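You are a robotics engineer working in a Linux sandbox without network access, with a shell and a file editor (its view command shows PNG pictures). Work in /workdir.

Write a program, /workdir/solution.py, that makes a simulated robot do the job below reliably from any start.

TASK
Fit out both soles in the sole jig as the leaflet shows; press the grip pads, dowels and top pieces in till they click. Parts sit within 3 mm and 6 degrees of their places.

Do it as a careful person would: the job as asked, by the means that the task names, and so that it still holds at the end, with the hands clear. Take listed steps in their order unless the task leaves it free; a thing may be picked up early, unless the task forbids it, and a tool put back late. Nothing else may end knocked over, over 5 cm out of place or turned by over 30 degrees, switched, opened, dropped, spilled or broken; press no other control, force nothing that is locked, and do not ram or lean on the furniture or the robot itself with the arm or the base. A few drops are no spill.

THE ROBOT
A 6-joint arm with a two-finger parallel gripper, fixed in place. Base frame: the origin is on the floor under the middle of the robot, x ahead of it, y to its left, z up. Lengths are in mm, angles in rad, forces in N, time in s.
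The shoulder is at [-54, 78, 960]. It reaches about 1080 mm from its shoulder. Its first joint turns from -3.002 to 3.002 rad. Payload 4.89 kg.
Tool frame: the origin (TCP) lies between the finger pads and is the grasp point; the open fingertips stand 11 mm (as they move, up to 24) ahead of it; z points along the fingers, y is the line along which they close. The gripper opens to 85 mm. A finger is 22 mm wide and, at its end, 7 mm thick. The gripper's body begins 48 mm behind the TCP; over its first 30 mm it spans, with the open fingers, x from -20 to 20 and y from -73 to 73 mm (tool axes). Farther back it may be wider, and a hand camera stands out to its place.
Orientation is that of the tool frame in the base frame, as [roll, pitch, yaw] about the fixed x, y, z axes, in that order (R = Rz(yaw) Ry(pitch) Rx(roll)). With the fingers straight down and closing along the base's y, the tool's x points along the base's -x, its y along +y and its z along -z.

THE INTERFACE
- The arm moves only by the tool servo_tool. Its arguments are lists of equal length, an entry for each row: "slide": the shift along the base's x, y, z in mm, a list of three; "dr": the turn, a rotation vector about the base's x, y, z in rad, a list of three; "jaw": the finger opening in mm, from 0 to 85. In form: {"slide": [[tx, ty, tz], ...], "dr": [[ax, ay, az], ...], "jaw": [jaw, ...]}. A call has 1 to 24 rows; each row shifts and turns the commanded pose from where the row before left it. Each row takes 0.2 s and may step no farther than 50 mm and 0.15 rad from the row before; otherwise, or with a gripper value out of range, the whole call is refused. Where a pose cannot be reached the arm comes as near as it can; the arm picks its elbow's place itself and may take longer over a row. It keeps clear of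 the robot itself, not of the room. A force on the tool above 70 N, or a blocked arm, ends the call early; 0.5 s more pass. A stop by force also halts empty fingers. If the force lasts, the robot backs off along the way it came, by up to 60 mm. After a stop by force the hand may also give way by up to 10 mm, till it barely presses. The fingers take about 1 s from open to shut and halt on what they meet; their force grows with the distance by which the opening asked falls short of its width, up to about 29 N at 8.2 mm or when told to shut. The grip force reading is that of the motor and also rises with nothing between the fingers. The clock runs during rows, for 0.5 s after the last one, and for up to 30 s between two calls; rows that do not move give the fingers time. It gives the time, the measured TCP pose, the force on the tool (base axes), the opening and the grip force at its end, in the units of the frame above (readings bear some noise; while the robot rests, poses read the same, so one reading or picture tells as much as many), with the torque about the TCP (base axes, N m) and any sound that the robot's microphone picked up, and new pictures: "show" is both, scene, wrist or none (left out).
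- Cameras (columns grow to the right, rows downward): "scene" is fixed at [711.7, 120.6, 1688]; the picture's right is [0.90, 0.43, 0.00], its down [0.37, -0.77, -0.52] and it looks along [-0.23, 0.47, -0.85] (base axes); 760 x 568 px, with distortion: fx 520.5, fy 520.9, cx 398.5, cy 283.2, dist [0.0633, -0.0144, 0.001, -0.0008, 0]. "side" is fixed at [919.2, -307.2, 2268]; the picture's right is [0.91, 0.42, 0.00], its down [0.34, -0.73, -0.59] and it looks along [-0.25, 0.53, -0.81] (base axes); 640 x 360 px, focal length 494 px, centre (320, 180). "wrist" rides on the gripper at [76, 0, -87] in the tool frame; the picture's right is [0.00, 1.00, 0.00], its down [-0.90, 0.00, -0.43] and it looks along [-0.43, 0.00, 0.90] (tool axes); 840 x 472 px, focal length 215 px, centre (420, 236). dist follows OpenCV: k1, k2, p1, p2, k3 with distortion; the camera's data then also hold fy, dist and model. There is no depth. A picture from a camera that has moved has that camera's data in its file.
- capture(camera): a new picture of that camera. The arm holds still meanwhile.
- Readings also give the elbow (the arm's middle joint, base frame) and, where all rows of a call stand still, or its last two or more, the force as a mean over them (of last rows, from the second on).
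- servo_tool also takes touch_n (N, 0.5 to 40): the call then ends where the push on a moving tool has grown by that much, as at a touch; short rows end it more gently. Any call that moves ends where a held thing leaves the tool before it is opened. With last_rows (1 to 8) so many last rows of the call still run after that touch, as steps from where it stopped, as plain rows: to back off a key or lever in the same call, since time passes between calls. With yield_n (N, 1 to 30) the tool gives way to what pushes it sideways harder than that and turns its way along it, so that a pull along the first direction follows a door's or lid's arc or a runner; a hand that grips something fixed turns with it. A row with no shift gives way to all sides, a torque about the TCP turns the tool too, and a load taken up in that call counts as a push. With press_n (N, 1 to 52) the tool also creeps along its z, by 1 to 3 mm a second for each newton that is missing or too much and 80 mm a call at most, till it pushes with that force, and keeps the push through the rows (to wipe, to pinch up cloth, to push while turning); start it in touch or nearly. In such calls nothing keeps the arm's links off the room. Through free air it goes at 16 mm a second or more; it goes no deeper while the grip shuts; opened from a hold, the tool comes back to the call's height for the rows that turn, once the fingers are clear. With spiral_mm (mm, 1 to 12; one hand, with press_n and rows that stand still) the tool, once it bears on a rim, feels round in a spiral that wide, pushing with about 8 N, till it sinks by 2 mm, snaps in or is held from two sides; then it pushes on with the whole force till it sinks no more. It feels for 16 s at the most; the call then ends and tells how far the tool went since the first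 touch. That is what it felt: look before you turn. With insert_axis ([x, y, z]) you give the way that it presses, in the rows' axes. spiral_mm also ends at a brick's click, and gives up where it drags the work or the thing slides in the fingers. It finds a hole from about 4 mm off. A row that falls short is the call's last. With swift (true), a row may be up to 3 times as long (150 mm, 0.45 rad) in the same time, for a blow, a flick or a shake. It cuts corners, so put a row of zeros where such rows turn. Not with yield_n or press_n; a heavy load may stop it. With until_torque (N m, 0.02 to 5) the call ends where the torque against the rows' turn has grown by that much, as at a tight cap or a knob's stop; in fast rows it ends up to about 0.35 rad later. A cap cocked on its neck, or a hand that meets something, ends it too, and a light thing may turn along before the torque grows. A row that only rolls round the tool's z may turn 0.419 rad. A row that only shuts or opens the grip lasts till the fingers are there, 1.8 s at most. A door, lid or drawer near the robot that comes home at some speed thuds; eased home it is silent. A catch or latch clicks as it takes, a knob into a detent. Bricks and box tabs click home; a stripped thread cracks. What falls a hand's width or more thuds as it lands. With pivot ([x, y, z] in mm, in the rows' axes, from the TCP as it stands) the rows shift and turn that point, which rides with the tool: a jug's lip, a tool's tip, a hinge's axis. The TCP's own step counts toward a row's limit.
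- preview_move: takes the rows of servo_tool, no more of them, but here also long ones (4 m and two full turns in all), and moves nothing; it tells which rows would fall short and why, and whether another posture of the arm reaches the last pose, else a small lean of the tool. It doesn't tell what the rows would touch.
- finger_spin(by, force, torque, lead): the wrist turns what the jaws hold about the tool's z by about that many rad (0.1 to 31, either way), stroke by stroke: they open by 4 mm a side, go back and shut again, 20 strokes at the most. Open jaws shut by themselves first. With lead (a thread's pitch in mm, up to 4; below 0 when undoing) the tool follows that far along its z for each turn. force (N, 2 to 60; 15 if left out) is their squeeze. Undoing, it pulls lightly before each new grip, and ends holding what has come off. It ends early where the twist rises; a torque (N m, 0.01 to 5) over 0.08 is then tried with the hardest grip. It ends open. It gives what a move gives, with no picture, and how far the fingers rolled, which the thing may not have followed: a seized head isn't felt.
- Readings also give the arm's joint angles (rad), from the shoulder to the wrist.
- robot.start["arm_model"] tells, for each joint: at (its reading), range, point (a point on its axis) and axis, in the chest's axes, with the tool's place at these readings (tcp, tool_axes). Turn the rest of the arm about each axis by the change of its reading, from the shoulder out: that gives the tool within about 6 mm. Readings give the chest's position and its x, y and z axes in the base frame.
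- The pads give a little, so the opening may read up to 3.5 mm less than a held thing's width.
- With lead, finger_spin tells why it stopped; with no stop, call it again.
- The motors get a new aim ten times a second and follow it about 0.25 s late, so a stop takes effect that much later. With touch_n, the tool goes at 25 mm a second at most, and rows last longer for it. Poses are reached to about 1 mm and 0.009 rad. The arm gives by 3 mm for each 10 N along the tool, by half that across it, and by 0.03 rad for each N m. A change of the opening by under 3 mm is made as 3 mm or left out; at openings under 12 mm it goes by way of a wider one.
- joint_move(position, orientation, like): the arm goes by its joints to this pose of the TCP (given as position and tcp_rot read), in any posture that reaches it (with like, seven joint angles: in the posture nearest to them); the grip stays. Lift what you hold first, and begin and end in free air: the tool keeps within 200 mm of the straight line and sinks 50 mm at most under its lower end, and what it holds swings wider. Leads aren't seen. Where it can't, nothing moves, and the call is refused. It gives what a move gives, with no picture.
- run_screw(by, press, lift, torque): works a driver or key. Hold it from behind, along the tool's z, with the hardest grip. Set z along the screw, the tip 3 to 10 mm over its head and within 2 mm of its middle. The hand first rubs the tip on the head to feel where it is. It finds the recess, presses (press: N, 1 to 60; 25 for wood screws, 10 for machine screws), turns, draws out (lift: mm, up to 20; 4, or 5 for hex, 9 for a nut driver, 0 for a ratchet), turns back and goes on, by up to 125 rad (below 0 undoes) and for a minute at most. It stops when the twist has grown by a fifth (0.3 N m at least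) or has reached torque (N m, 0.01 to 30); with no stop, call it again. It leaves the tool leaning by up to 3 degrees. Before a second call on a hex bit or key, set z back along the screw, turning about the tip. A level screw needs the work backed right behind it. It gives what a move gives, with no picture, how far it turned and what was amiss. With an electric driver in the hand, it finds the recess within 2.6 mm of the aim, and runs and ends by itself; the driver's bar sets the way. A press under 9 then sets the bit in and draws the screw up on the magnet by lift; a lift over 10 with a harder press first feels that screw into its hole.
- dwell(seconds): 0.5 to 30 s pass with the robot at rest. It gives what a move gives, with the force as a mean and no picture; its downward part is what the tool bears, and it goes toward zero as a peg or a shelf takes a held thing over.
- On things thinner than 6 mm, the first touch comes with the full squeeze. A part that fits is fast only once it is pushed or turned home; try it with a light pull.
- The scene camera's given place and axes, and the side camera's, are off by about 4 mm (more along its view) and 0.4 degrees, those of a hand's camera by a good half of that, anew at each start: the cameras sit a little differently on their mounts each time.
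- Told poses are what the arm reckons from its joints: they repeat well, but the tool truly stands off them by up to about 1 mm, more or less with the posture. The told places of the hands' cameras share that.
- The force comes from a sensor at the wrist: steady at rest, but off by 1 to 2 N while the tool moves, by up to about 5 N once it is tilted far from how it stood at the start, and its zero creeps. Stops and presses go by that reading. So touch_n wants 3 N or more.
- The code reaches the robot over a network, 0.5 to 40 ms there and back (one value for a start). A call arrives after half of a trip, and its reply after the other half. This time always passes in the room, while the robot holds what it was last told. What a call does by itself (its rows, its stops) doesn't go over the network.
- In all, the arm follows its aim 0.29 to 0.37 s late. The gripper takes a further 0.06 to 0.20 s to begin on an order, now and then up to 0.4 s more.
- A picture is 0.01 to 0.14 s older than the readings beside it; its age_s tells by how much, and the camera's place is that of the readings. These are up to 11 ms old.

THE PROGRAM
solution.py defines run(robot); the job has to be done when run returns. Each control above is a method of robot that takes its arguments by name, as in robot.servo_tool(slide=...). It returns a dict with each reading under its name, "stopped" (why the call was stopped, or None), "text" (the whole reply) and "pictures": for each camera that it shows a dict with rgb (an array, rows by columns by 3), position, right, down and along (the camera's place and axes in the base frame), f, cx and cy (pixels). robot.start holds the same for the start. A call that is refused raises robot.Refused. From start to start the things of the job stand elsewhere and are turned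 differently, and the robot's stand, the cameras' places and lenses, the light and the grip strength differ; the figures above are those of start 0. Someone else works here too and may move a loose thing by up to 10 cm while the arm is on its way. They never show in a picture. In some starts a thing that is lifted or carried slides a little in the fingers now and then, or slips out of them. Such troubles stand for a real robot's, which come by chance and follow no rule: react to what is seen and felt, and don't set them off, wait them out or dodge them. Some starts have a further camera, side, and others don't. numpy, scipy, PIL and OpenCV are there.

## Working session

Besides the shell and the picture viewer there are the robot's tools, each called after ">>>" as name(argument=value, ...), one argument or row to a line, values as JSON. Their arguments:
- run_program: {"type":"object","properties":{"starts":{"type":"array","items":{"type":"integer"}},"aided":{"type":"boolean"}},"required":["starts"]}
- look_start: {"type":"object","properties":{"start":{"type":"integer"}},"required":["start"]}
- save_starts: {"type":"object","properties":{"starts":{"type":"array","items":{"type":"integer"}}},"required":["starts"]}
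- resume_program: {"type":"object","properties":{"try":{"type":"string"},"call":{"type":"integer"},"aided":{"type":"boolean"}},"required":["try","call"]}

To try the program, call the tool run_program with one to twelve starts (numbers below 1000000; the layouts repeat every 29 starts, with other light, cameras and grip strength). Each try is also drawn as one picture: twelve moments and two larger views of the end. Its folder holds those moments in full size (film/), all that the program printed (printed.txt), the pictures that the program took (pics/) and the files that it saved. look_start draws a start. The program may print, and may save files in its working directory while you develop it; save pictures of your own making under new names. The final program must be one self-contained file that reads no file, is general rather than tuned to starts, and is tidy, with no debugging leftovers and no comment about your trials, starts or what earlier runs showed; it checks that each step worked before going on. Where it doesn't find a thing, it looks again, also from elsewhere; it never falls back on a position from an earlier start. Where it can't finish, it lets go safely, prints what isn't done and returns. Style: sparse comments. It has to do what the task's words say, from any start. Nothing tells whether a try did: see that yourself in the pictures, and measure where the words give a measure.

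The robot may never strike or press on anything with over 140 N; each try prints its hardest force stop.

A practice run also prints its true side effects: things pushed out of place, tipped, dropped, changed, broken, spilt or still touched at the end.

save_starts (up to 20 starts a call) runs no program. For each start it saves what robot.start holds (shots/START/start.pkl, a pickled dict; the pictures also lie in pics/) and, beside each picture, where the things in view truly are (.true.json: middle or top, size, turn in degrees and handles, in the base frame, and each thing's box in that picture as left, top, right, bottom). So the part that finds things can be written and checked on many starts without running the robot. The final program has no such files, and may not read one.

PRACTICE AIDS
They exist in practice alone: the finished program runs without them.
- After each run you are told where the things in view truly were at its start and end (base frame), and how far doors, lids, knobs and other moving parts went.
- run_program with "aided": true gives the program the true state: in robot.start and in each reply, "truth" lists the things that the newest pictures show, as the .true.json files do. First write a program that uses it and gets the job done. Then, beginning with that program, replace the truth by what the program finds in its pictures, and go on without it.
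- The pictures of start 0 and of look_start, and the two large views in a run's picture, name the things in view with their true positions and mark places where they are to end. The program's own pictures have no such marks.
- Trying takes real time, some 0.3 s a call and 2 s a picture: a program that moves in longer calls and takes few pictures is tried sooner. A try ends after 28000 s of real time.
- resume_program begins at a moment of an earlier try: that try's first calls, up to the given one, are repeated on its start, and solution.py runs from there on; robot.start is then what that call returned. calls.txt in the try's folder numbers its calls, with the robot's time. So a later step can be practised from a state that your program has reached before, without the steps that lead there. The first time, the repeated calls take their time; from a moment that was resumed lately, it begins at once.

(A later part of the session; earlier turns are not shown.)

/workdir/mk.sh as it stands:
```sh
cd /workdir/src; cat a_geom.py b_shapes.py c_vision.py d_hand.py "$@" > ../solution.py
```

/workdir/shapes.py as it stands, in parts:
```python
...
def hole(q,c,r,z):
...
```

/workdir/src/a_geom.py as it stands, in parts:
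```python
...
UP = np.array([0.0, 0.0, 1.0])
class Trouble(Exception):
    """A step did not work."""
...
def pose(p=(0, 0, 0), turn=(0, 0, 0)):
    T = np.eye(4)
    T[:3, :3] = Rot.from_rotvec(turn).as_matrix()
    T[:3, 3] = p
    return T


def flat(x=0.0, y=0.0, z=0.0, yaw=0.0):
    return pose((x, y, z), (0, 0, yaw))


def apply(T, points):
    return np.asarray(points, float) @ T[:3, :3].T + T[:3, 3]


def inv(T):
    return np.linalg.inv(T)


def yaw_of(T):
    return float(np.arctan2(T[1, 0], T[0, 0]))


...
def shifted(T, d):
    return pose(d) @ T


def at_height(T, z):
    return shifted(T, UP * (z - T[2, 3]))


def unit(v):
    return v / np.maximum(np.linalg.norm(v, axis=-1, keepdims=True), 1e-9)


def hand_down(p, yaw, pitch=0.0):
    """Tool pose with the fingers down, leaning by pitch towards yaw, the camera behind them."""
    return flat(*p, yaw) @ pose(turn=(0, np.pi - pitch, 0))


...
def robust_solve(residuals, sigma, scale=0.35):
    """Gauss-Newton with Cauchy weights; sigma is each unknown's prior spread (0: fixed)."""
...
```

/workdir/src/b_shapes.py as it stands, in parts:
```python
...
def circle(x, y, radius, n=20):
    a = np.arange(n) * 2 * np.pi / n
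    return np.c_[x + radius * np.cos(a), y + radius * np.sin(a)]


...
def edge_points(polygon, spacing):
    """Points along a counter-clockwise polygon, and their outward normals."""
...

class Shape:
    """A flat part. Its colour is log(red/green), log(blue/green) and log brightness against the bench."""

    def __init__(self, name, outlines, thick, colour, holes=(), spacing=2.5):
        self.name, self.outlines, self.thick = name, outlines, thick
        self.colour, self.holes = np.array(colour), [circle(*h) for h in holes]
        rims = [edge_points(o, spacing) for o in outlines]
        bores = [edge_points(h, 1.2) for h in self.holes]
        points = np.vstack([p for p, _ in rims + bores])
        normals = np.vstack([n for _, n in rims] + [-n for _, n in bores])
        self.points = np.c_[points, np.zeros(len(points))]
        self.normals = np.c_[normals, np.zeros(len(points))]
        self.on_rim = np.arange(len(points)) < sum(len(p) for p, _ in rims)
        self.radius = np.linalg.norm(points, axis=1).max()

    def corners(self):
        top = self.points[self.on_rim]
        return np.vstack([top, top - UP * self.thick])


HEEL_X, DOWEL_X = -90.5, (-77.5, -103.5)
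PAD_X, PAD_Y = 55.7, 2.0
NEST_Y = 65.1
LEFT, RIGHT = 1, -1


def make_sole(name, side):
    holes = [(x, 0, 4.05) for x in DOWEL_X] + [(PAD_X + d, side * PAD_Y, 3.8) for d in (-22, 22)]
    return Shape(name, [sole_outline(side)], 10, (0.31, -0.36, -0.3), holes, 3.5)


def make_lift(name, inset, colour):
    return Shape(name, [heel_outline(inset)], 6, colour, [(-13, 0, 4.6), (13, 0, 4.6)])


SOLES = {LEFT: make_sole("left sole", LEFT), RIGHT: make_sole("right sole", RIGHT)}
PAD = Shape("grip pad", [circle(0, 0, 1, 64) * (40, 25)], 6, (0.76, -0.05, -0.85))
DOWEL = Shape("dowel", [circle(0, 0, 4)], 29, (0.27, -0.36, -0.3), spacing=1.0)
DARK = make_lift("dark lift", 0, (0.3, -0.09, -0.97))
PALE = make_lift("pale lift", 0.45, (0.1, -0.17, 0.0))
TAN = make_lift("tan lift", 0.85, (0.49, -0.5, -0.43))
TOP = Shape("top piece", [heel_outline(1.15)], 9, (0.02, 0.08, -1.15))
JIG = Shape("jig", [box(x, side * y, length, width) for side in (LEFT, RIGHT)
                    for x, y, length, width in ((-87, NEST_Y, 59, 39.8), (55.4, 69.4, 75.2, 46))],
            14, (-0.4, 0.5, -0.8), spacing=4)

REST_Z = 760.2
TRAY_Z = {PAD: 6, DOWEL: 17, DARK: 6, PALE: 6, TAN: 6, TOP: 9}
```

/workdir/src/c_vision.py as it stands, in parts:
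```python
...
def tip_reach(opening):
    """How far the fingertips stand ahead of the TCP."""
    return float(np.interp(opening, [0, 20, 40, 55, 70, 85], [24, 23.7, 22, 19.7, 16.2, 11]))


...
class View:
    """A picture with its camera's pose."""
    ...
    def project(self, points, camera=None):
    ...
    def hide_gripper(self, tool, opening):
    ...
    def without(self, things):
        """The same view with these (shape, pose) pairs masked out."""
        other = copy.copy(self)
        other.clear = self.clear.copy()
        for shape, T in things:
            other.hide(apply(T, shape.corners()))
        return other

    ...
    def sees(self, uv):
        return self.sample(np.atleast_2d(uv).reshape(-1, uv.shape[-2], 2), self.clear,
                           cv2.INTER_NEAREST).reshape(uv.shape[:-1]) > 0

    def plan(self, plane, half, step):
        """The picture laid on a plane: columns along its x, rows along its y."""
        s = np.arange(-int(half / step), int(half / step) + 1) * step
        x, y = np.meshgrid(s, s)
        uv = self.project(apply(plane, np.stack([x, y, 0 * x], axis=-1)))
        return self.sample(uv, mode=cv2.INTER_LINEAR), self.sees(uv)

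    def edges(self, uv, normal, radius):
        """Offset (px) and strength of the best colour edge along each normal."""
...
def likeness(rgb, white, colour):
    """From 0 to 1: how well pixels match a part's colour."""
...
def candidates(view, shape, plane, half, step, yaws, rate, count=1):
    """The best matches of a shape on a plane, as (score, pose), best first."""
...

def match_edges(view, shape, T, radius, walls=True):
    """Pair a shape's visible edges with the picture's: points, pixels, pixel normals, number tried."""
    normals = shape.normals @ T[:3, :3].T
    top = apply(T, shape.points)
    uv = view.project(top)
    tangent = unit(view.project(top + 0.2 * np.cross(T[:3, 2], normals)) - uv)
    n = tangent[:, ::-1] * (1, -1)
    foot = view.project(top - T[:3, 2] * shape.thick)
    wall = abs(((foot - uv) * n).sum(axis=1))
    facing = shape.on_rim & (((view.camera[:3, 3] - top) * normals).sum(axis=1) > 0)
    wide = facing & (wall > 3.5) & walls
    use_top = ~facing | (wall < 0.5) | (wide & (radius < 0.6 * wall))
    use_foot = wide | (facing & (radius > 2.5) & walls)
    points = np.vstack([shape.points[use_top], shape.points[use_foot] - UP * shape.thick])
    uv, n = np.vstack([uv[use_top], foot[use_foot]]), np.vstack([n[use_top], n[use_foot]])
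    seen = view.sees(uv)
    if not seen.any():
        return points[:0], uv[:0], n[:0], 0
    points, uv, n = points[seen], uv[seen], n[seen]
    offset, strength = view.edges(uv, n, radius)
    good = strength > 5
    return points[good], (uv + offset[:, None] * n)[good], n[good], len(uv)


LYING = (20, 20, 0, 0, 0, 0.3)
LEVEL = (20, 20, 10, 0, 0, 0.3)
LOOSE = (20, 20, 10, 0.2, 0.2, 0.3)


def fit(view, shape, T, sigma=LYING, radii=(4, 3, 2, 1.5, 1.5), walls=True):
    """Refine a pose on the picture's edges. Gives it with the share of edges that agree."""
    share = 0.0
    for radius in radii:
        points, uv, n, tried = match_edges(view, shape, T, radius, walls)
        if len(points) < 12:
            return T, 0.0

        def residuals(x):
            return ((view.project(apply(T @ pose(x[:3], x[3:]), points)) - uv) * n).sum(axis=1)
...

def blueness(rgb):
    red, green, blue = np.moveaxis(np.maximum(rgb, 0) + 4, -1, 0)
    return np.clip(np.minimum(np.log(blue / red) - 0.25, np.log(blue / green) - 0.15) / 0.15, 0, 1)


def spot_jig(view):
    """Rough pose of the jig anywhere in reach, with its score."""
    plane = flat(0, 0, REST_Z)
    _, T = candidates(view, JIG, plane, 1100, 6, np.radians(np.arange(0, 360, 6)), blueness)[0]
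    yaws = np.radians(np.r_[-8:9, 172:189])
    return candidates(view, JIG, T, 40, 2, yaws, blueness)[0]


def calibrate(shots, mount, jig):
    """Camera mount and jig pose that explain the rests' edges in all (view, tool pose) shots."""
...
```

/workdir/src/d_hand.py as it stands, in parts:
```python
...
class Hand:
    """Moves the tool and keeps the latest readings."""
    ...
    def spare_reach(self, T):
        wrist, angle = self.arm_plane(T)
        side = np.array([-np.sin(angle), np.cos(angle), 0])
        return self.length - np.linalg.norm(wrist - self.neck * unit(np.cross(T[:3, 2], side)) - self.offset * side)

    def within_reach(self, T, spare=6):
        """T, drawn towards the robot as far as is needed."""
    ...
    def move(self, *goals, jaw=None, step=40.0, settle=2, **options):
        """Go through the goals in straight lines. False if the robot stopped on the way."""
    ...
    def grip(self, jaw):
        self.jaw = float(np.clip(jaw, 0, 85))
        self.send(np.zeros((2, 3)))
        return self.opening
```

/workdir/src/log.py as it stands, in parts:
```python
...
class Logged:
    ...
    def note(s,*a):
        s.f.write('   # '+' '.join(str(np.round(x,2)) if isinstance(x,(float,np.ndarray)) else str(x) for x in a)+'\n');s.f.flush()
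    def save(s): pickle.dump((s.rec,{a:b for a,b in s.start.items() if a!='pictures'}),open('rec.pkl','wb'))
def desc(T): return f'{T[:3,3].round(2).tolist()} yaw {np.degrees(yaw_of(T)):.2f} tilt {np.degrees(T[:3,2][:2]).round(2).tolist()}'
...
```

```bash
cd /workdir; python3 - <<'E'
import re
p='src/b_shapes.py';s=open(p).read()
a=s.index('class Shape:');b=s.index('HEEL_X, DOWEL_X')
s=s[:a]+'''class Shape:
    """A flat part. Its colour is log(red/green), log(blue/green) and log brightness against the bench."""

    def __init__(self, name, outlines, thick, colour, holes=(), spacing=2.5):
        self.name, self.outlines, self.thick = name, outlines, thick
        self.colour, self.holes = np.array(colour), [circle(*h) for h in holes]
        rims = [edge_points(o, spacing) for o in outlines]
        bores = [edge_points(h, 1.2) for h in self.holes]
        points = np.vstack([p for p, _ in rims + bores])
        normals = np.vstack([n for _, n in rims] + [-n for _, n in bores])
        self.points = np.c_[points, np.zeros(len(points))]
        self.normals = np.c_[normals, np.zeros(len(points))]
        self.on_rim = np.arange(len(points)) < sum(len(p) for p, _ in rims)
        self.radius = np.linalg.norm(points, axis=1).max()

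    def corners(self):
        top = self.points[self.on_rim]
        return np.vstack([top, top - UP * self.thick])

    def contour(self, view, T, radius, walls):
        """Edge points that can be told apart within radius pixels, and their normals in the picture."""
        normals = self.normals @ T[:3, :3].T
        top = apply(T, self.points)
        uv = view.project(top)
        n = unit(view.project(top + 0.2 * np.cross(T[:3, 2], normals)) - uv)[:, ::-1] * (1, -1)
        wall = abs(((view.project(top - T[:3, 2] * self.thick) - uv) * n).sum(axis=1))
        facing = self.on_rim & (((view.camera[:3, 3] - top) * normals).sum(axis=1) > 0)
        wide = facing & (wall > 3.5) & walls
        use_top = ~facing | (wall < 0.5) | (wide & (radius < 0.6 * wall))
        use_foot = wide | (facing & (radius > 2.5) & walls)
        return (np.vstack([self.points[use_top], self.points[use_foot] - UP * self.thick]),
                np.vstack([n[use_top], n[use_foot]]))


class Peg(Shape):
    """A chamfered dowel, of which length stands out of its hole."""

    def __init__(self, length):
        super().__init__("dowel", [circle(0, 0, 4)], length, (0.27, -0.36, -0.3), spacing=1.0)
        rings = [(2.5, 0), (4, -1.5), (4, -min(length, 27.5))] + [(2.5, -29)] * (length == 29)
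        self.skin = np.vstack([np.c_[circle(0, 0, r, 48), np.full(48, z)] for r, z in rings])

    def contour(self, view, T, radius, walls):
        uv = view.project(apply(T, self.skin))
        hull = cv2.convexHull(uv.astype(np.float32), returnPoints=False)[:, 0]
        ends = np.r_[hull, hull[:1]]
        way = np.r_[0, np.cumsum(np.linalg.norm(np.diff(uv[ends], axis=0), axis=1))]
        s = np.arange(0.3, way[-1], 0.7)
        i = np.searchsorted(way, s) - 1
        points = np.stack([np.interp(s, way, c) for c in self.skin[ends].T], axis=1)
        return points, unit(uv[ends[i + 1]] - uv[ends[i]])[:, ::-1] * (1, -1)


'''+s[b:]
s=s.replace('''PAD = Shape("grip pad", [circle(0, 0, 1, 64) * (40, 25)], 6, (0.76, -0.05, -0.85))
DOWEL = Shape("dowel", [circle(0, 0, 4)], 29, (0.27, -0.36, -0.3), spacing=1.0)
''','''PAD = make_pad(50)
DOWEL, RACKED_DOWEL, SET_DOWEL = Peg(29), Peg(15), Peg(22)
''')
s=s.replace('''SOLES = {''','''def make_pad(width):
    return Shape("grip pad", [circle(0, 0, 1, 64) * (40, width / 2)], 6, (0.76, -0.05, -0.85))


SOLES = {''')
s=s[:s.index('REST_Z =')]+'\n'
open(p,'w').write(s)
p='src/c_vision.py';s=open(p).read()
a=s.index('def match_edges');b=s.index('def blueness')
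s=s[:a]+'''def match_edges(view, shape, T, radius, walls=True):
    """Pair a shape's visible edges with the picture's: points, pixels, pixel normals, number tried."""
    points, n = shape.contour(view, T, radius, walls)
    uv = view.project(apply(T, points))
    seen = view.sees(uv)
    if not seen.any():
        return points[:0], uv[:0], n[:0], 0
    points, uv, n = points[seen], uv[seen], n[seen]
    offset, strength = view.edges(uv, n, radius)
    good = strength > 5
    return points[good], (uv + offset[:, None] * n)[good], n[good], len(uv)


LYING = (20, 20, 0, 0, 0, 0.3)
LEVEL = (20, 20, 10, 0, 0, 0.3)
LOOSE = (20, 20, 10, 0.2, 0.2, 0.3)


def fit(views, shape, T, sigma=LYING, radii=(4, 3, 2, 1.5, 1.5)):
    """Refine a pose on the pictures' edges. Gives it with the share of edges that agree."""
    share = 0.0
    for radius in radii:
        pairs = [(view, *match_edges(view, shape, T, radius)) for view in views]
        if sum(len(p[1]) for p in pairs) < 8:
            return T, 0.0

        def residuals(x):
            moved = T @ pose(x[:3], x[3:])
            return np.concatenate([((view.project(apply(moved, points)) - uv) * n).sum(axis=1)
                                   for view, points, uv, n, _ in pairs])

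        x, r = robust_solve(residuals, sigma)
        T = T @ pose(x[:3], x[3:])
        share = np.sum(abs(r) < 0.7) / max(sum(p[-1] for p in pairs), 0.3 * len(shape.points))
    return T, float(share)


'''+s[b:]
s=s.replace("[24, 23.7, 22, 19.7, 16.2, 11]","[23.5, 23.4, 22, 19.5, 16.2, 11]")
s=s.replace("def spot_jig(view):","def spot_jig(view):").replace("plane = flat(0, 0, REST_Z)","plane = flat(0, 0, BENCH_Z + 20)")
open(p,'w').write(s)
E
cat >> src/b_shapes.py <<'E'
BENCH_Z = 740.0

E
cat > src/e_job.py <<'E'
# ---------------------------------------------------------------- the job

class Step:
    """One part and its seat. Heights are those of the part's top, over the top of a sole in the jig."""

    def __init__(self, shape, side, seat, stored, entry, grip_x, grip_depth, width, clicks):
        self.shape, self.side, self.seat, self.stored, self.entry = shape, side, flat(*seat), stored, entry
        self.grip_x, self.grip_depth, self.width, self.clicks = grip_x, grip_depth, width, clicks
        self.is_sole, self.is_dowel = shape is SOLES[side], shape is DOWEL
        self.jaw = width + 16
        self.name = shape.name if self.is_sole else f"{shape.name} on the {SOLES[side].name}"


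def leaflet():
    sides = (LEFT, RIGHT)
    steps = [Step(SOLES[s], s, (0, 0, 0), 0, 8, -30, 14, 54, False) for s in sides]
    steps += [Step(PAD, s, (PAD_X, s * PAD_Y, 6), -6, 12, 0, 4.8, 50, True) for s in sides]
    steps += [Step(DOWEL, s, (x, 0, 22), 5, 29, 0, 11, 8, True) for s in sides for x in DOWEL_X]
    for layer, lift in enumerate((DARK, PALE, TAN), 1):
        steps += [Step(lift, s, (HEEL_X, 0, 6 * layer), -6, 28, 6, 4.8, 56, False) for s in sides]
    return steps + [Step(TOP, s, (HEEL_X, 0, 27), -3, 31, 4, 7.3, 54, True) for s in sides]


ALL_ROUND = np.radians(np.arange(0, 360, 10))
NEARLY = np.radians(np.arange(-10, 11, 2))


class Job:
    def __init__(self, robot):
        self.robot, self.hand = robot, Hand(robot)
        self.mount = inv(self.hand.tool) @ View(robot.start["pictures"]["wrist"]).camera
        self.level = BENCH_Z + 32
        self.jig = self.white = None
        self.soles, self.done, self.leads = {}, [], {}

    # ------------------------------------------------------------ moving and looking

    @property
    def cruise(self):
        return self.level + 78

    def go(self, *goals, **options):
        if not self.hand.move(*goals, **options):
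            raise Trouble("the arm met something")

    def travel(self, goal, jaw=None):
        start = self.hand.aim
        z = max(self.cruise, min(start[2, 3], goal[2, 3]))
        way = [at_height(start, z)] if start[2, 3] < z else []
        if goal[2, 3] < z:
            way.append(at_height(goal, z))
        self.go(*way, goal, jaw=jaw)

    def over(self, point, yaw, rise=0.0):
        """Tool pose that puts the camera above a point."""
        T = hand_down((0, 0, 0), yaw)
        T = shifted(T, np.asarray(point) - (T @ self.mount)[:3, 3])
        return self.hand.within_reach(at_height(T, self.cruise + rise))

    def look(self):
        tool = self.hand.tool
        view = View(self.robot.capture(camera="wrist")["pictures"]["wrist"], tool @ self.mount)
        view.hide_gripper(tool, self.hand.opening)
        return view

    def match(self, view, shape, plane, half, step, yaws, count=1):
        return candidates(view, shape, plane, half, step, yaws,
                          lambda rgb: likeness(rgb, self.white, shape.colour), count)

    def line_up(self, goal):
        self.go(goal)
        for _ in range(3):
            error = (goal[:3, 3] - self.hand.tool[:3, 3]) * (1, 1, 0)
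            if np.linalg.norm(error) < 0.45:
                break
            self.go(shifted(self.hand.aim, 0.8 * error), settle=1)

    def sink(self, distance, force, step=1.5):
        """Lower the tool till it is pushed back. True if it was."""
        return not self.hand.move(shifted(self.hand.aim, -UP * distance), step=step, settle=0, touch_n=force)

    # ------------------------------------------------------------ the jig

    def find_jig(self):
        hand = self.hand
        _, jig = max((spot_jig(View(p)) for p in self.robot.start["pictures"].values()), key=lambda f: f[0])
        yaw = yaw_of(jig)
        self.travel(self.over(apply(jig, (-30, 0, 0)), yaw, 60))
        view = self.look()
        score, jig = candidates(view, JIG, jig, 120, 2, NEARLY, blueness)[0]
        rgb, seen = view.plan(jig @ flat(z=-20), 220, 4)
        brightness = rgb[seen].sum(axis=1)
        self.white = np.median(rgb[seen][brightness > np.percentile(brightness, 60)], axis=0)
        shots = [(view, hand.tool)]
        for x, y, turn in ((-10, 40, -1.3), (-40, -130, 0), (-40, 130, 0), (-10, -40, 1.3)):
            self.travel(self.over(apply(jig, (x, y, 0)), yaw + turn), jaw=85)
            shots.append((self.look(), hand.tool))
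        self.travel(jig @ hand_down((-87, -NEST_Y, 40), 0), jaw=30)
        self.go(shifted(hand.aim, -UP * 8))
        if not self.sink(16, 3, 0.8):
            raise Trouble("the jig's rests were not felt")
        hand.grip(30)
        self.level = hand.tool[2, 3] - tip_reach(30) + 10
        m0 = self.mount  #dbg
        self.mount, self.jig, share = calibrate(shots, self.mount, at_height(jig, self.level - 11.8))
        d = inv(m0) @ self.mount; self.robot.note('jig', score, desc(self.jig), share, 'level', self.level, 'mount', d[:3, 3], Rot.from_matrix(d[:3, :3]).as_rotvec() * 1e3, self.white)  #dbg

    def nest(self, side):
        return at_height(self.jig @ flat(0, side * NEST_Y), self.level)

    def seat_of(self, step):
        return (self.nest(step.side) if step.is_sole else self.soles[step.side]) @ step.seat

    def fitted(self):
        return [(step.shape, self.seat_of(step)) for step in self.done if not step.is_sole]

    # ------------------------------------------------------------ finding and picking

    def survey(self, spot, steps):
        self.travel(self.over(spot, yaw_of(self.jig), 90), jaw=85)
        view = self.look().without([(s.shape, self.seat_of(s)) for s in self.done])
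        for shape, step in {s.shape: s for s in steps}.items():
            plane = flat(spot[0], spot[1], self.level + step.stored)
            yaws, pitch = ([0], 1.0) if step.is_dowel else (ALL_ROUND, 2.5)
            found = self.match(view, shape, plane, 220, pitch, yaws, 4 if step.is_dowel else 2)
            self.robot.note('survey', shape.name, [(round(s, 2), T[:2, 3].round().tolist()) for s, T in found])  #dbg
            self.leads[shape] = [T for score, T in found if score > 0.2]

    def inspect(self, step, lead):
        shape = RACKED_DOWEL if step.is_dowel else step.shape
        for _ in range(3):
            centre = apply(lead, (-55 * step.is_sole, 0, 0))
            self.travel(self.over(centre, yaw_of(self.jig)), jaw=step.jaw)
            view = self.look().without([(s.shape, self.seat_of(s)) for s in self.done])
            if step.is_dowel:
                score, T = self.match(view, shape, lead, 15, 0.5, [0])[0]
                T, share = fit([view], shape, flat(*T[:3, 3], yaw_of(self.jig)), (20, 20, 0, 0, 0, 0))
            else:
                score, T = self.match(view, shape, lead, 110, 2, ALL_ROUND)[0]
                score, T = self.match(view, shape, T, 6, 1, NEARLY)[0]
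                T, share = fit([view], shape, T)
            self.robot.note('inspect', shape.name, score, desc(T), share, 'z', fit([view], shape, T, LEVEL, (2, 1.5))[0][2, 3])  #dbg
            if score < 0.25 or share < 0.6:
                return None
            if np.linalg.norm(T[:2, 3] - lead[:2, 3]) < 25:
                return T
            lead = T

    def locate(self, step, steps):
        for y in (None, 310, -310) if step.is_sole else (None, -310, 310):
            if y is not None:
                self.survey(apply(self.jig, (-10, y, 0)), [s for s in steps if s.is_sole == step.is_sole])
            while self.leads.get(step.shape):
                T = self.inspect(step, self.leads[step.shape].pop(0))
                if T is not None:
                    return T
        raise Trouble("it was not found")

    def grasp_pose(self, step, T):
        if not step.is_sole:
            return T @ hand_down((step.grip_x, 0, tip_reach(step.width) - step.grip_depth), 0)
        for pitch in np.arange(0, 0.7, 0.05):
            grasp = T @ hand_down((step.grip_x, 0, -5), 0, pitch) @ flat(z=-10)
            if self.hand.spare_reach(shifted(grasp, UP * 40)) > 8:
                break
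        return grasp

    def pick(self, step, T):
        hand = self.hand
        shape = RACKED_DOWEL if step.is_dowel else step.shape
        if shape is PAD and np.cos(yaw_of(T) - yaw_of(self.jig) + 0.8) < 0:
            T = T @ flat(yaw=np.pi)
        clear = step.grip_depth + 8
        self.travel(shifted(self.grasp_pose(step, T), UP * clear), jaw=step.jaw)
        seen, share = fit([self.look()], shape, T, (20, 20, 0, 0, 0, 0 if step.is_dowel else 0.3))
        self.robot.note('pregrasp', desc(inv(T) @ seen), share)  #dbg
        if share < 0.5 or np.linalg.norm(seen[:3, 3] - T[:3, 3]) > 2.5:
            raise Trouble("it has moved")
        self.line_up(shifted(self.grasp_pose(step, T), UP * clear))
        if self.sink(clear, 6, 5):
            raise Trouble("the fingers met something")
        hand.grip(step.jaw)
        if abs(hand.grip(0) - step.width + 1) > 4:
            raise Trouble("the grip missed")
        return inv(hand.tool) @ T

    # ------------------------------------------------------------ fitting

    def sight(self, step, hold):
        """Measure the held part and the sole that takes it."""
        hand = self.hand
        if step.is_sole:
            self.travel(shifted(self.seat_of(step), UP * 40) @ inv(hold))
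        else:
            spot = apply(self.jig, (0 if step.shape is PAD else -70, 0, 0))
            self.travel(hand.within_reach(hand_down((spot[0], spot[1], self.cruise), yaw_of(self.jig))))
        if hand.opening < step.width - 6:
            raise Trouble("it slipped out")
        view = self.look()
        shape = make_pad(hand.opening) if step.shape is PAD else step.shape
        before = hand.tool @ hold
        T, share = fit([view], shape, before, (1, 1, 0.2, 0, 0, 0) if step.is_dowel else LOOSE)
        self.robot.note('held', desc(inv(before) @ T), share)  #dbg
        if not step.is_sole:
            bare = view.without([(shape, T)] + self.fitted())
            S, share = fit([bare], SOLES[step.side], self.soles[step.side], LYING, (3, 2, 1.5))
            self.robot.note('sole', desc(inv(self.soles[step.side]) @ S), share)  #dbg
            self.soles[step.side] = S
        return inv(hand.tool) @ T

    def gap(self, step, hold):
        self.robot.note('err', desc(inv(self.seat_of(step)) @ self.hand.tool @ hold))  #dbg
        return (self.hand.tool @ hold)[2, 3] - self.seat_of(step)[2, 3]

    def clicked(self):
        return "snap" in self.hand.reply["text"]

    def insert(self, step, hold):
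        hand = self.hand
        rise = step.entry - step.seat[2, 3] + 4
        start = shifted(self.seat_of(step), UP * rise) @ inv(hold)
        self.go(at_height(start, hand.aim[2, 3]), shifted(start, UP * 6), settle=0)
        self.line_up(start)
        self.gap(step, hold)  #dbg
        self.sink(rise + 3, 5)
        hand.grip(0)
        self.gap(step, hold)  #dbg
        if step.clicks:
            self.sink(14, 25)
            self.gap(step, hold)  #dbg
        hand.grip(step.jaw)

    def check(self, step):
        seat = self.seat_of(step)
        self.travel(self.over(apply(seat, (-55 * step.is_sole, 0, 0)), yaw_of(self.jig)))
        view = self.look()
        shape = SET_DOWEL if step.is_dowel else step.shape
        T, share = fit([view], shape, seat, (20, 20, 0, 0, 0, 0) if step.is_dowel else LYING)
        self.robot.note('check', self.match(view, shape, seat, 2, 1, [0])[0][0], desc(inv(seat) @ T), share, desc(inv(seat) @ fit([view], shape, T, LOOSE, (2, 1.5))[0]))  #dbg
        if step.is_sole:
            self.soles[step.side] = T

    def work(self):
        self.find_jig()
        steps = leaflet()
        for i, step in enumerate(steps):
            self.robot.note('=====', step.name)  #dbg
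            for attempt in range(3):
                try:
                    hold = self.pick(step, self.locate(step, steps[i:]))
                    self.insert(step, self.sight(step, hold))
                    self.check(step)
                    break
                except Trouble as trouble:
                    print(step.name, trouble)
                    self.robot.note('TROUBLE', str(trouble))  #dbg
                    self.robot.capture(camera='scene')  #dbg
                    if 'moved' not in str(trouble): return  #dbg
            else:
                return
            self.done.append(step)
        self.travel(self.over(apply(self.jig, (-150, 0, 0)), yaw_of(self.jig), 150))


def run(robot):
    robot = Logged(robot)  #dbg
    job = Job(robot)
    job.work()
    robot.save()  #dbg
E
cat > lg.sh <<'E'
d=${1:-$(ls -d runs/* | tail -1)}
grep -v capture $d/log.txt | sed -e 's/F\[[^]]*\] \(w[0-9.]* g[0-9.-]*\) mean force: /\1 M/' -e 's/; the commanded pose now lies.*got//' -e 's/the force on the tool changed by as much as was asked/touch/' -e "s/{'touch_n': /T/"
E
sh mk.sh log.py e_job.py; python3 -c "import solution"
```

```text
(no output)
```

>>> run_program(
  starts=[0],
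)

```text
start 0: the program ran to its end; ended at 137 s after 91 calls; force stops 0; side effects: none; picture: runs/009_start0/film.png
truly, at the start (base frame, mm): left sole middle [239.0, 892.0, 767.0], turned 63.0 degrees; dark heel lift middle [639.0, 440.0, 763.0], turned 48.0 degrees; pale heel lift middle [516.0, 442.0, 763.0], turned 48.0 degrees; tan heel lift middle [694.0, 501.0, 763.0], turned 48.0 degrees; right sole middle [134.0, 945.0, 767.0], turned 63.0 degrees; dark heel lift middle [626.0, 563.0, 763.0], turned 48.0 degrees; pale heel lift middle [707.0, 379.0, 763.0], turned 48.0 degrees; tan heel lift middle [584.0, 380.0, 763.0], turned 48.0 degrees; heel dowel middle [735.0, 438.0, 763.0], turned -42.0 degrees; heel dowel middle [761.0, 466.0, 763.0], turned -42.0 degrees; rubber top piece middle [652.0, 318.0, 764.0], turned 48.0 degrees; grip pad middle [706.0, 604.0, 760.0], turned -42.0 degrees; heel dowel middle [763.0, 412.0, 763.0], turned -42.0 degrees; heel dowel middle [789.0, 440.0, 763.0], turned -42.0 degrees; rubber top piece middle [571.0, 502.0, 764.0], turned 48.0 degrees; grip pad middle [795.0, 523.0, 760.0], turned -42.0 degrees
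truly, at the end (base frame, mm): left sole middle [489.0, 687.0, 771.0], turned 44.0 degrees; dark heel lift middle [639.0, 440.0, 763.0], turned 48.0 degrees; pale heel lift middle [516.0, 442.0, 763.0], turned 48.0 degrees; tan heel lift middle [694.0, 501.0, 763.0], turned 48.0 degrees; right sole middle [398.0, 779.0, 771.0], turned 45.0 degrees; dark heel lift middle [626.0, 563.0, 763.0], turned 48.0 degrees; pale heel lift middle [707.0, 379.0, 763.0], turned 48.0 degrees; tan heel lift middle [584.0, 380.0, 763.0], turned 48.0 degrees; heel dowel middle [735.0, 438.0, 763.0], turned -42.0 degrees; heel dowel middle [761.0, 466.0, 763.0], turned -42.0 degrees; rubber top piece middle [652.0, 318.0, 764.0], turned 48.0 degrees; grip pad middle [437.0, 819.0, 778.0], turned 45.0 degrees; heel dowel middle [763.0, 412.0, 763.0], turned -42.0 degrees; heel dowel middle [789.0, 440.0, 763.0], turned -42.0 degrees; rubber top piece middle [571.0, 502.0, 764.0], turned 48.0 degrees; grip pad middle [527.0, 721.0, 782.0], turned 42.0 degrees
grip pad on the right sole the arm met something
```

```bash
cd /workdir; sh lg.sh | grep -E '#|touch|heard|reach|force' | cut -c1-220
```

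```text
13 t24.7 21r [0.0, 0.0, -16.0] j30.0 T3} -> [427.8, 625.8, 785.3] F[-0.2, 0.6, 0.7] w30.1 g0.1 stopped in row 11: touch
   # jig 0.92 [442.73, 732.64, 760.8] yaw 44.88 tilt [0.0, 0.0] 0.99 level 772.6 mount [ 1.87 -0.77 -0.54] [-2.78 -1.51  0.47] [171.12 167.81 158.25]
   # ===== left sole
   # survey left sole [(0.82, [134.0, 943.0]), (0.72, [239.0, 890.0])]
   # survey right sole [(0.72, [134.0, 945.0]), (0.59, [239.0, 888.0])]
   # inspect left sole 0.61 [133.31, 945.03, 772.6] yaw 62.58 tilt [0.0, 0.0] 0.79 z 772.27
   # pregrasp [0.01, -0.07, 0.0] yaw 0.08 tilt [0.0, 0.0] 0.78
   # held [-0.02, -0.15, -0.35] yaw 0.10 tilt [0.1, -0.37] 0.95
   # err [-0.2, 0.23, 11.45] yaw 0.13 tilt [0.1, -0.2]
32 t51.7 11r [0.0, 0.0, -15.0] j0.0 T5} -> [374.9, 757.5, 781.1] F[-0.2, -0.5, 0.0] w53.9 g28.3 stopped in row 9: touch
   # err [-0.03, 0.1, 4.03] yaw -0.10 tilt [-0.25, -0.14]
   # check 0.65 [-0.17, 0.47, 0.0] yaw -0.51 tilt [0.0, 0.0] 0.51 [0.29, 0.85, 1.6] yaw -0.59 tilt [0.32, 7.25]
   # ===== right sole
   # inspect right sole 0.63 [239.22, 890.73, 772.6] yaw 63.22 tilt [0.0, 0.0] 0.76 z 772.13
   # inspect right sole 0.72 [239.21, 891.16, 772.6] yaw 63.49 tilt [0.0, 0.0] 0.63 z 772.2
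   # pregrasp [-0.33, -0.42, 0.0] yaw -0.39 tilt [0.0, 0.0] 0.75
   # held [-0.12, 0.4, -0.29] yaw -0.53 tilt [0.02, 1.12] 0.87
   # err [-0.19, -0.03, 11.63] yaw -0.32 tilt [0.19, 0.02]
51 t78.7 11r [0.0, 0.0, -15.0] j0.0 T5} -> [467.9, 665.6, 781.3] F[-0.2, 0.5, 1.2] w53.5 g28.9 stopped in row 10: touch
   # err [-0.16, 0.3, 4.28] yaw -0.49 tilt [-0.1, 0.02]
   # check 0.58 [-0.46, 0.24, 0.0] yaw 0.08 tilt [0.0, 0.0] 0.5 [0.1, -0.33, 2.11] yaw 0.06 tilt [0.24, -8.45]
   # ===== grip pad on the left sole
   # survey grip pad [(0.83, [704.0, 603.0]), (0.81, [794.0, 521.0])]
   # survey dowel [(0.57, [731.0, 440.0]), (0.57, [759.0, 414.0]), (0.49, [756.0, 467.0]), (0.42, [784.0, 442.0])]
   # survey dark lift [(0.7, [637.0, 441.0]), (0.65, [624.0, 561.0])]
   # survey pale lift [(0.83, [704.0, 378.0]), (0.12, [737.0, 406.0])]
   # survey tan lift [(0.74, [694.0, 501.0]), (0.1, [707.0, 726.0])]
   # survey top piece [(0.78, [572.0, 501.0]), (0.17, [594.0, 536.0])]
   # inspect grip pad 0.82 [705.48, 603.23, 766.6] yaw 137.86 tilt [0.0, 0.0] 0.9 z 765.9
   # pregrasp [-0.97, 0.53, 0.0] yaw -0.07 tilt [0.0, 0.0] 0.97
   # held [-0.18, 0.32, -0.89] yaw -0.09 tilt [-0.42, 0.1] 1.0
   # sole [-0.03, -0.3, 0.0] yaw -0.96 tilt [0.0, 0.0] 0.46
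   # err [0.31, 0.11, 10.21] yaw -0.16 tilt [0.67, -0.02]
74 t110.9 9r [0.0, 0.0, -13.0] j0.0 T5} -> [435.6, 818.8, 803.3] F[-0.6, 0.5, 0.5] w49.7 g29.4 stopped in row 4: touch
   # err [-0.26, 0.24, 8.11] yaw -0.16 tilt [0.67, -0.02]
   # err [0.38, -0.43, 5.61] yaw 0.08 tilt [0.21, 0.62]
   # check 0.94 [2.9, 0.37, 0.0] yaw -0.59 tilt [0.0, 0.0] 0.74 [0.97, 0.45, 0.39] yaw -0.80 tilt [-6.11, 2.77]
   # ===== grip pad on the right sole
   # inspect grip pad 0.85 [794.06, 522.54, 766.6] yaw 138.35 tilt [0.0, 0.0] 0.87 z 765.4
   # pregrasp [-0.8, 0.7, 0.0] yaw -0.66 tilt [0.0, 0.0] 0.98
   # held [0.04, -0.66, -1.19] yaw -0.42 tilt [-0.58, -0.05] 0.98
   # sole [0.0, 0.57, 0.0] yaw 1.02 tilt [0.0, 0.0] 0.46
   # TROUBLE the arm met something
```

```bash
cd /workdir; python3 - <<'E'
p='src/c_vision.py';s=open(p).read()
s=s.replace("return float(np.interp(opening, [0, 20, 40, 55, 70, 85], [23.5, 23.4, 22, 19.5, 16.2, 11]))","return float(np.sqrt(57.15 ** 2 - (opening / 2 - 5.4) ** 2) - 33.25)")
open(p,'w').write(s)
p='src/e_job.py';s=open(p).read()
s=s.replace("self.over(spot, yaw_of(self.jig), 90)","self.over(spot - 90 * self.jig[:3, 0], yaw_of(self.jig), 110)")
s=s.replace("apply(self.jig, (-10, y, 0))","apply(self.jig, (-20, y, 0))")
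s=s.replace("""            if score < 0.25 or share < 0.6:
                return None
""","""            if score < 0.25 or share < 0.6 or (step.is_sole and fit([view], SOLES[-step.side], T)[1] > share):
                return None
""")
open(p,'w').write(s)
E
sh mk.sh log.py e_job.py
```

```text
(no output)
```

>>> run_program(
  starts=[0],
)

```text
start 0: the program ran to its end; ended at 408 s after 278 calls; force stops 0; side effects: none; picture: runs/010_start0/film.png
truly, at the start (base frame, mm): left sole middle [239.0, 892.0, 767.0], turned 63.0 degrees; dark heel lift middle [639.0, 440.0, 763.0], turned 48.0 degrees; pale heel lift middle [516.0, 442.0, 763.0], turned 48.0 degrees; tan heel lift middle [694.0, 501.0, 763.0], turned 48.0 degrees; right sole middle [134.0, 945.0, 767.0], turned 63.0 degrees; dark heel lift middle [626.0, 563.0, 763.0], turned 48.0 degrees; pale heel lift middle [707.0, 379.0, 763.0], turned 48.0 degrees; tan heel lift middle [584.0, 380.0, 763.0], turned 48.0 degrees; heel dowel middle [735.0, 438.0, 763.0], turned -42.0 degrees; heel dowel middle [761.0, 466.0, 763.0], turned -42.0 degrees; rubber top piece middle [652.0, 318.0, 764.0], turned 48.0 degrees; grip pad middle [706.0, 604.0, 760.0], turned -42.0 degrees; heel dowel middle [763.0, 412.0, 763.0], turned -42.0 degrees; heel dowel middle [789.0, 440.0, 763.0], turned -42.0 degrees; rubber top piece middle [571.0, 502.0, 764.0], turned 48.0 degrees; grip pad middle [795.0, 523.0, 760.0], turned -42.0 degrees
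truly, at the end (base frame, mm): left sole middle [396.0, 780.0, 767.0], turned 45.0 degrees; dark heel lift middle [426.0, 625.0, 775.0], turned 45.0 degrees; pale heel lift middle [334.0, 715.0, 781.0], turned 45.0 degrees; tan heel lift middle [694.0, 501.0, 763.0], turned 48.0 degrees; right sole middle [491.0, 687.0, 767.0], turned 45.0 degrees; dark heel lift middle [334.0, 714.0, 775.0], turned 45.0 degrees; pale heel lift middle [489.0, 578.0, 750.0], turned 54.0 degrees; tan heel lift middle [584.0, 380.0, 763.0], turned 48.0 degrees; heel dowel middle [435.0, 634.0, 779.0], turned -42.0 degrees; heel dowel middle [417.0, 615.0, 779.0], turned -41.0 degrees; rubber top piece middle [652.0, 318.0, 764.0], turned 48.0 degrees; grip pad middle [435.0, 819.0, 772.0], turned 45.0 degrees; heel dowel middle [342.0, 724.0, 779.0], turned -42.0 degrees; heel dowel middle [324.0, 706.0, 779.0], turned -41.0 degrees; rubber top piece middle [571.0, 502.0, 764.0], turned 48.0 degrees; grip pad middle [531.0, 726.0, 772.0], turned 44.0 degrees
dowel on the left sole it has moved
pale lift on the right sole the arm met something
```

```bash
cd /workdir; sh lg.sh | grep -E '#|touch|heard|reach|stopped' | cut -c1-200
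```

```text
13 t24.8 21r [0.0, 0.0, -16.0] j30.0 T3} -> [427.9, 625.0, 785.3] F[0.9, -0.7, 0.4] w30.4 g0.3 stopped in row 11: touch
   # jig 0.92 [442.69, 732.71, 760.41] yaw 45.18 tilt [0.0, 0.0] 0.92 level 772.21 mount [ 1.39 -0.7  -0.18] [-1.69  2.16 -3.38] [172.75 169.19 159.55]
   # ===== left sole
   # survey left sole [(0.77, [134.0, 942.0]), (0.71, [239.0, 890.0])]
   # survey right sole [(0.67, [134.0, 945.0]), (0.6, [239.0, 890.0])]
   # inspect left sole 0.61 [132.94, 945.17, 772.21] yaw 62.93 tilt [0.0, 0.0] 0.78 z 772.07
   # inspect left sole 0.76 [239.67, 890.79, 772.21] yaw 63.09 tilt [0.0, 0.0] 0.97 z 771.42
   # pregrasp [0.0, 0.03, 0.0] yaw 0.02 tilt [0.0, 0.0] 0.99
   # held [0.05, -0.09, -0.63] yaw 0.06 tilt [-0.02, -0.54] 0.94
   # err [0.18, -0.72, 11.37] yaw -0.13 tilt [-0.02, 0.21]
35 t55.1 11r [0.0, 0.0, -15.0] j0.0 T5} -> [375.5, 757.5, 777.6] F[-0.6, 0.2, 0.6] w53.9 g28.6 stopped in row 11: touch
   # err [-0.09, -0.14, -0.07] yaw -0.13 tilt [-0.13, 0.1]
   # check 0.77 [-0.18, -0.35, 0.0] yaw -0.31 tilt [0.0, 0.0] 0.96 [-0.08, -0.33, -0.71] yaw -0.31 tilt [0.13, 0.06]
   # ===== right sole
   # inspect right sole 0.69 [132.65, 945.28, 772.21] yaw 63.26 tilt [0.0, 0.0] 1.0 z 771.6
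   # pregrasp [0.05, 0.11, 0.0] yaw -0.01 tilt [0.0, 0.0] 0.99
   # held [0.2, 0.16, -0.42] yaw -0.02 tilt [0.07, 0.2] 0.99
   # err [0.0, -0.24, 11.98] yaw 0.12 tilt [0.24, 0.32]
54 t83.3 11r [0.0, 0.0, -15.0] j0.0 T5} -> [467.9, 665.6, 777.7] F[-0.2, 0.7, 0.3] w53.9 g28.5 stopped in row 11: touch
   # err [0.45, 0.34, -0.22] yaw 0.12 tilt [0.07, 0.25]
   # check 0.84 [0.52, 0.09, 0.0] yaw 0.09 tilt [0.0, 0.0] 0.98 [0.52, 0.09, -0.34] yaw 0.09 tilt [0.05, -0.05]
   # ===== grip pad on the left sole
   # survey grip pad [(0.85, [703.0, 603.0]), (0.82, [791.0, 523.0])]
   # survey dowel [(0.54, [758.0, 413.0]), (0.53, [756.0, 465.0]), (0.49, [782.0, 440.0]), (0.48, [730.0, 438.0])]
   # survey dark lift [(0.74, [626.0, 563.0]), (0.71, [638.0, 440.0])]
   # survey pale lift [(0.83, [516.0, 440.0]), (0.78, [706.0, 378.0])]
   # survey tan lift [(0.76, [583.0, 380.0]), (0.7, [693.0, 500.0])]
   # survey top piece [(0.78, [571.0, 500.0]), (0.76, [651.0, 318.0])]
   # inspect grip pad 0.87 [705.11, 603.11, 766.21] yaw 138.21 tilt [0.0, 0.0] 0.98 z 765.32
   # pregrasp [-0.77, 0.73, 0.0] yaw -0.18 tilt [0.0, 0.0] 0.98
   # held [0.17, 0.74, -1.09] yaw -0.34 tilt [-0.54, -1.53] 0.95
   # sole [-0.07, -0.16, 0.0] yaw 0.11 tilt [0.0, 0.0] 0.99
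   # err [-0.38, 0.37, 9.52] yaw -0.27 tilt [0.09, -0.32]
79 t119.8 9r [0.0, 0.0, -13.0] j0.0 T5} -> [434.5, 819.5, 795.4] F[0.3, 0.3, 1.5] w50.0 g28.7 stopped in row 9: touch
   # err [-0.17, 0.3, 0.12] yaw -0.27 tilt [0.09, -0.32]
81 t123.7 10r [0.0, 0.0, -14.0] j0.0 T25} -> [434.9, 819.5, 793.5] F[-2.4, -2.1, 20.5] w50.0 g28.7 heard: snap
   # err [0.41, 0.06, -1.79] yaw -0.28 tilt [-0.43, -0.95]
   # check 0.89 [-0.55, 0.14, 0.0] yaw 0.44 tilt [0.0, 0.0] 0.93 [-0.22, 0.58, -1.25] yaw 0.12 tilt [-1.37, 1.99]
   # ===== grip pad on the right sole
   # inspect grip pad 0.88 [794.14, 522.69, 766.21] yaw 138.19 tilt [0.0, 0.0] 0.92 z 765.33
   # pregrasp [-0.69, 0.71, 0.0] yaw -0.35 tilt [0.0, 0.0] 0.98
   # held [0.45, 0.43, -1.34] yaw 0.41 tilt [-0.45, 0.94] 0.98
   # sole [0.26, -0.29, 0.0] yaw -0.05 tilt [0.0, 0.0] 0.98
   # err [0.65, 0.64, 9.15] yaw 0.13 tilt [0.18, 0.14]
103 t156.7 9r [0.0, 0.0, -13.0] j0.0 T5} -> [530.5, 725.8, 795.0] F[-0.4, 0.4, 1.0] w50.0 g28.5 stopped in row 9: touch
   # err [0.86, 0.43, -0.15] yaw 0.13 tilt [0.18, 0.14]
105 t160.7 10r [0.0, 0.0, -14.0] j0.0 T25} -> [530.5, 725.4, 793.5] F[-0.4, -0.1, 1.7] w50.0 g28.7 heard: snap / stopped in row 10: touch
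   # err [0.72, 0.19, -1.64] yaw 0.13 tilt [-0.04, 0.25]
   # check 0.86 [0.41, 0.05, 0.0] yaw -0.52 tilt [0.0, 0.0] 0.99 [0.38, 0.13, -1.02] yaw -0.51 tilt [-0.75, 0.34]
   # ===== dowel on the left sole
   # inspect dowel 0.45 [762.68, 412.27, 777.21] yaw 45.18 tilt [0.0, 0.0] 0.71 z 756.42
   # pregrasp [-0.35, 0.09, 0.0] yaw 0.00 tilt [0.0, 0.0] 0.75
   # held [-0.1, -0.28, -0.0] yaw 0.00 tilt [-0.0, 0.0] 1.0
   # sole [-0.42, 0.31, 0.0] yaw -0.11 tilt [0.0, 0.0] 0.98
   # err [-0.19, 0.14, 9.8] yaw 0.31 tilt [-0.0, 0.11]
125 t188.3 10r [0.0, 0.0, -14.0] j0.0 T5} -> [340.9, 722.7, 811.3] F[-0.2, 0.8, 0.5] w8.0 g27.9 stopped in row 7: touch
   # err [-0.19, 0.14, 5.2] yaw 0.31 tilt [-0.0, 0.11]
127 t192.2 10r [0.0, 0.0, -14.0] j0.0 T25} -> [341.3, 723.7, 805.3] F[-1.8, -2.2, 14.3] w8.0 g28.9 heard: snap
   # err [0.83, 0.59, -1.1] yaw 0.31 tilt [-0.17, -0.0]
   # check 0.01 [0.4, -0.24, 0.0] yaw -0.00 tilt [0.0, 0.0] 0.51 [-0.1, -0.17, -18.68] yaw -1.04 tilt [0.05, 0.07]
   # ===== dowel on the left sole
   # inspect dowel 0.43 [759.39, 465.49, 777.21] yaw 45.18 tilt [0.0, 0.0] 0.75 z 766.09
   # pregrasp [-2.5, -0.45, 0.0] yaw 0.00 tilt [0.0, 0.0] 0.73
   # TROUBLE it has moved
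   # inspect dowel 0.47 [787.04, 439.67, 777.21] yaw 45.18 tilt [0.0, 0.0] 0.93 z 772.72
   # pregrasp [1.32, -0.29, 0.0] yaw 0.00 tilt [0.0, 0.0] 0.82
   # held [1.33, -0.05, 0.02] yaw 0.00 tilt [0.0, 0.0] 1.0
   # sole [-0.13, -0.13, 0.0] yaw -0.17 tilt [0.0, 0.0] 0.93
   # err [0.25, -0.15, 11.32] yaw -0.15 tilt [0.06, -0.06]
149 t221.6 10r [0.0, 0.0, -14.0] j0.0 T5} -> [322.0, 704.3, 812.8] F[-0.4, 0.5, 0.7] w8.0 g28.8 stopped in row 8: touch
   # err [0.46, -0.08, 5.82] yaw -0.15 tilt [0.06, -0.06]
151 t225.4 10r [0.0, 0.0, -14.0] j0.0 T25} -> [322.8, 705.1, 806.2] F[-0.2, -2.0, 15.5] w8.0 g28.7 heard: snap
   # err [1.61, -0.06, -1.08] yaw -0.09 tilt [-0.0, -0.11]
   # check 0.03 [1.67, -0.16, 0.0] yaw 0.00 tilt [0.0, 0.0] 0.63 [1.17, 0.09, -21.87] yaw -0.54 tilt [0.65, -0.41]
   # ===== dowel on the right sole
   # inspect dowel 0.46 [734.47, 437.72, 777.21] yaw 45.18 tilt [0.0, 0.0] 0.65 z 753.93
   # pregrasp [-0.1, 0.08, 0.0] yaw 0.00 tilt [0.0, 0.0] 0.53
   # held [0.09, 0.2, 0.02] yaw 0.00 tilt [0.0, -0.0] 1.0
   # sole [0.39, 0.5, 0.0] yaw 0.03 tilt [0.0, 0.0] 1.0
   # err [-0.63, -0.4, 11.32] yaw -0.07 tilt [0.17, 0.0]
173 t256.8 10r [0.0, 0.0, -14.0] j0.0 T5} -> [434.1, 632.4, 812.1] F[-0.1, 1.0, 0.3] w8.0 g29.1 stopped in row 8: touch
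   # err [-0.42, 0.24, 5.32] yaw -0.07 tilt [0.17, 0.0]
175 t260.6 10r [0.0, 0.0, -14.0] j0.0 T25} -> [434.6, 632.9, 805.9] F[-0.8, -1.9, 15.7] w8.0 g28.5 heard: snap
   # err [0.35, 0.23, -1.18] yaw -0.19 tilt [-0.11, 0.0]
   # check 0.01 [0.51, -0.16, 0.0] yaw -0.00 tilt [0.0, 0.0] 0.62 [-0.16, 0.79, -21.21] yaw 1.37 tilt [-0.24, 0.32]
   # ===== dowel on the right sole
   # survey dowel [(0.49, [754.0, 465.0]), (0.24, [839.0, 432.0]), (0.23, [786.0, 379.0]), (0.23, [775.0, 368.0])]
   # survey dark lift [(0.74, [623.0, 563.0]), (0.71, [638.0, 440.0])]
   # survey pale lift [(0.82, [516.0, 440.0]), (0.78, [706.0, 378.0])]
   # survey tan lift [(0.77, [583.0, 380.0]), (0.7, [693.0, 500.0])]
   # survey top piece [(0.78, [651.0, 320.0]), (0.77, [571.0, 500.0])]
   # inspect dowel 0.53 [759.73, 465.33, 777.21] yaw 45.18 tilt [0.0, 0.0] 0.64 z 760.03
   # pregrasp [0.95, 0.11, 0.0] yaw 0.00 tilt [0.0, 0.0] 0.79
   # held [0.39, 0.08, -0.0] yaw 0.00 tilt [-0.0, 0.0] 1.0
   # sole [-0.13, 0.06, 0.0] yaw -0.04 tilt [0.0, 0.0] 0.99
   # err [-0.35, 0.23, 11.39] yaw -0.03 tilt [0.06, -0.11]
197 t290.6 10r [0.0, 0.0, -14.0] j0.0 T5} -> [415.4, 613.7, 812.6] F[-0.5, 0.4, 0.7] w8.0 g28.3 stopped in row 8: touch
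   # err [-0.21, 0.37, 5.49] yaw -0.03 tilt [0.06, -0.11]
199 t294.4 10r [0.0, 0.0, -14.0] j0.0 T25} -> [416.4, 614.6, 805.9] F[-0.7, 0.1, 15.7] w8.0 g28.4 heard: snap
   # err [1.18, 0.28, -1.5] yaw -0.03 tilt [-0.11, -0.06]
   # check 0.05 [-0.33, 0.81, 0.0] yaw 0.00 tilt [0.0, 0.0] 0.35 [0.1, 0.79, -22.66] yaw 1.41 tilt [-0.33, 0.22]
   # ===== dark lift on the left sole
   # inspect dark lift 0.75 [625.37, 562.81, 766.21] yaw 47.87 tilt [0.0, 0.0] 0.98 z 765.97
   # pregrasp [-0.61, 0.17, 0.0] yaw 0.01 tilt [0.0, 0.0] 1.0
   # held [0.18, -0.08, -0.87] yaw -0.09 tilt [-0.36, 0.27] 0.95
   # sole [0.62, 0.46, 0.0] yaw 0.37 tilt [0.0, 0.0] 0.85
   # err [0.33, -0.26, 26.27] yaw 0.01 tilt [0.04, -0.02]
   # err [0.24, -0.31, -0.45] yaw 0.02 tilt [-0.13, 0.15]
   # check 0.7 [0.24, -0.52, 0.0] yaw -0.55 tilt [0.0, 0.0] 0.81 [-0.01, -0.44, -0.86] yaw -0.55 tilt [-2.48, 2.24]
   # ===== dark lift on the right sole
   # inspect dark lift 0.75 [638.11, 440.08, 766.21] yaw 48.10 tilt [0.0, 0.0] 0.98 z 766.0
   # pregrasp [-0.26, 0.19, 0.0] yaw -0.29 tilt [0.0, 0.0] 1.0
   # held [0.22, -0.18, -0.6] yaw -0.55 tilt [-0.35, 0.47] 0.91
   # sole [0.25, 0.13, 0.0] yaw -0.18 tilt [0.0, 0.0] 0.88
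   # err [0.04, 0.07, 26.63] yaw -0.16 tilt [-0.01, 0.01]
   # err [0.63, 0.17, -0.78] yaw -0.16 tilt [-0.12, 0.13]
   # check 0.73 [0.51, -0.19, 0.0] yaw 0.10 tilt [0.0, 0.0] 0.82 [0.38, -0.01, -0.56] yaw -0.09 tilt [-1.29, 2.09]
   # ===== pale lift on the left sole
   # inspect pale lift 0.78 [514.86, 441.15, 766.21] yaw 47.91 tilt [0.0, 0.0] 1.0 z 765.78
   # pregrasp [-0.07, 0.02, 0.0] yaw 0.00 tilt [0.0, 0.0] 1.0
   # held [-0.11, 0.41, -0.2] yaw 0.27 tilt [-0.06, 0.11] 0.95
   # sole [0.17, -0.33, 0.0] yaw 0.17 tilt [0.0, 0.0] 0.46
   # err [0.47, 0.02, 21.87] yaw 0.07 tilt [-0.29, -0.13]
   # err [0.04, 0.02, -0.33] yaw 0.07 tilt [-0.29, -0.13]
   # check 0.88 [0.25, -0.46, 0.0] yaw 0.00 tilt [0.0, 0.0] 0.92 [0.16, -0.42, -0.17] yaw -0.06 tilt [-0.85, 0.7]
   # ===== pale lift on the right sole
   # inspect pale lift 0.89 [706.33, 378.35, 766.21] yaw 47.87 tilt [0.0, 0.0] 1.0 z 765.84
   # pregrasp [-0.21, 0.3, 0.0] yaw -0.01 tilt [0.0, 0.0] 1.0
   # held [-0.26, 0.71, -0.59] yaw 0.42 tilt [-0.31, 0.67] 0.98
   # sole [-0.53, -0.39, 0.0] yaw -0.23 tilt [0.0, 0.0] 0.5
277 t408.4 3r [0.0, 0.0, -6.0] j0.0  -> [429.3, 626.0, 824.1] w33.2 g1.2 M[-0.67, 0.28, 0.43] / stopped in row 3: the held thing left the tool; the commanded pose is now the measured one
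   # TROUBLE the arm met something
```

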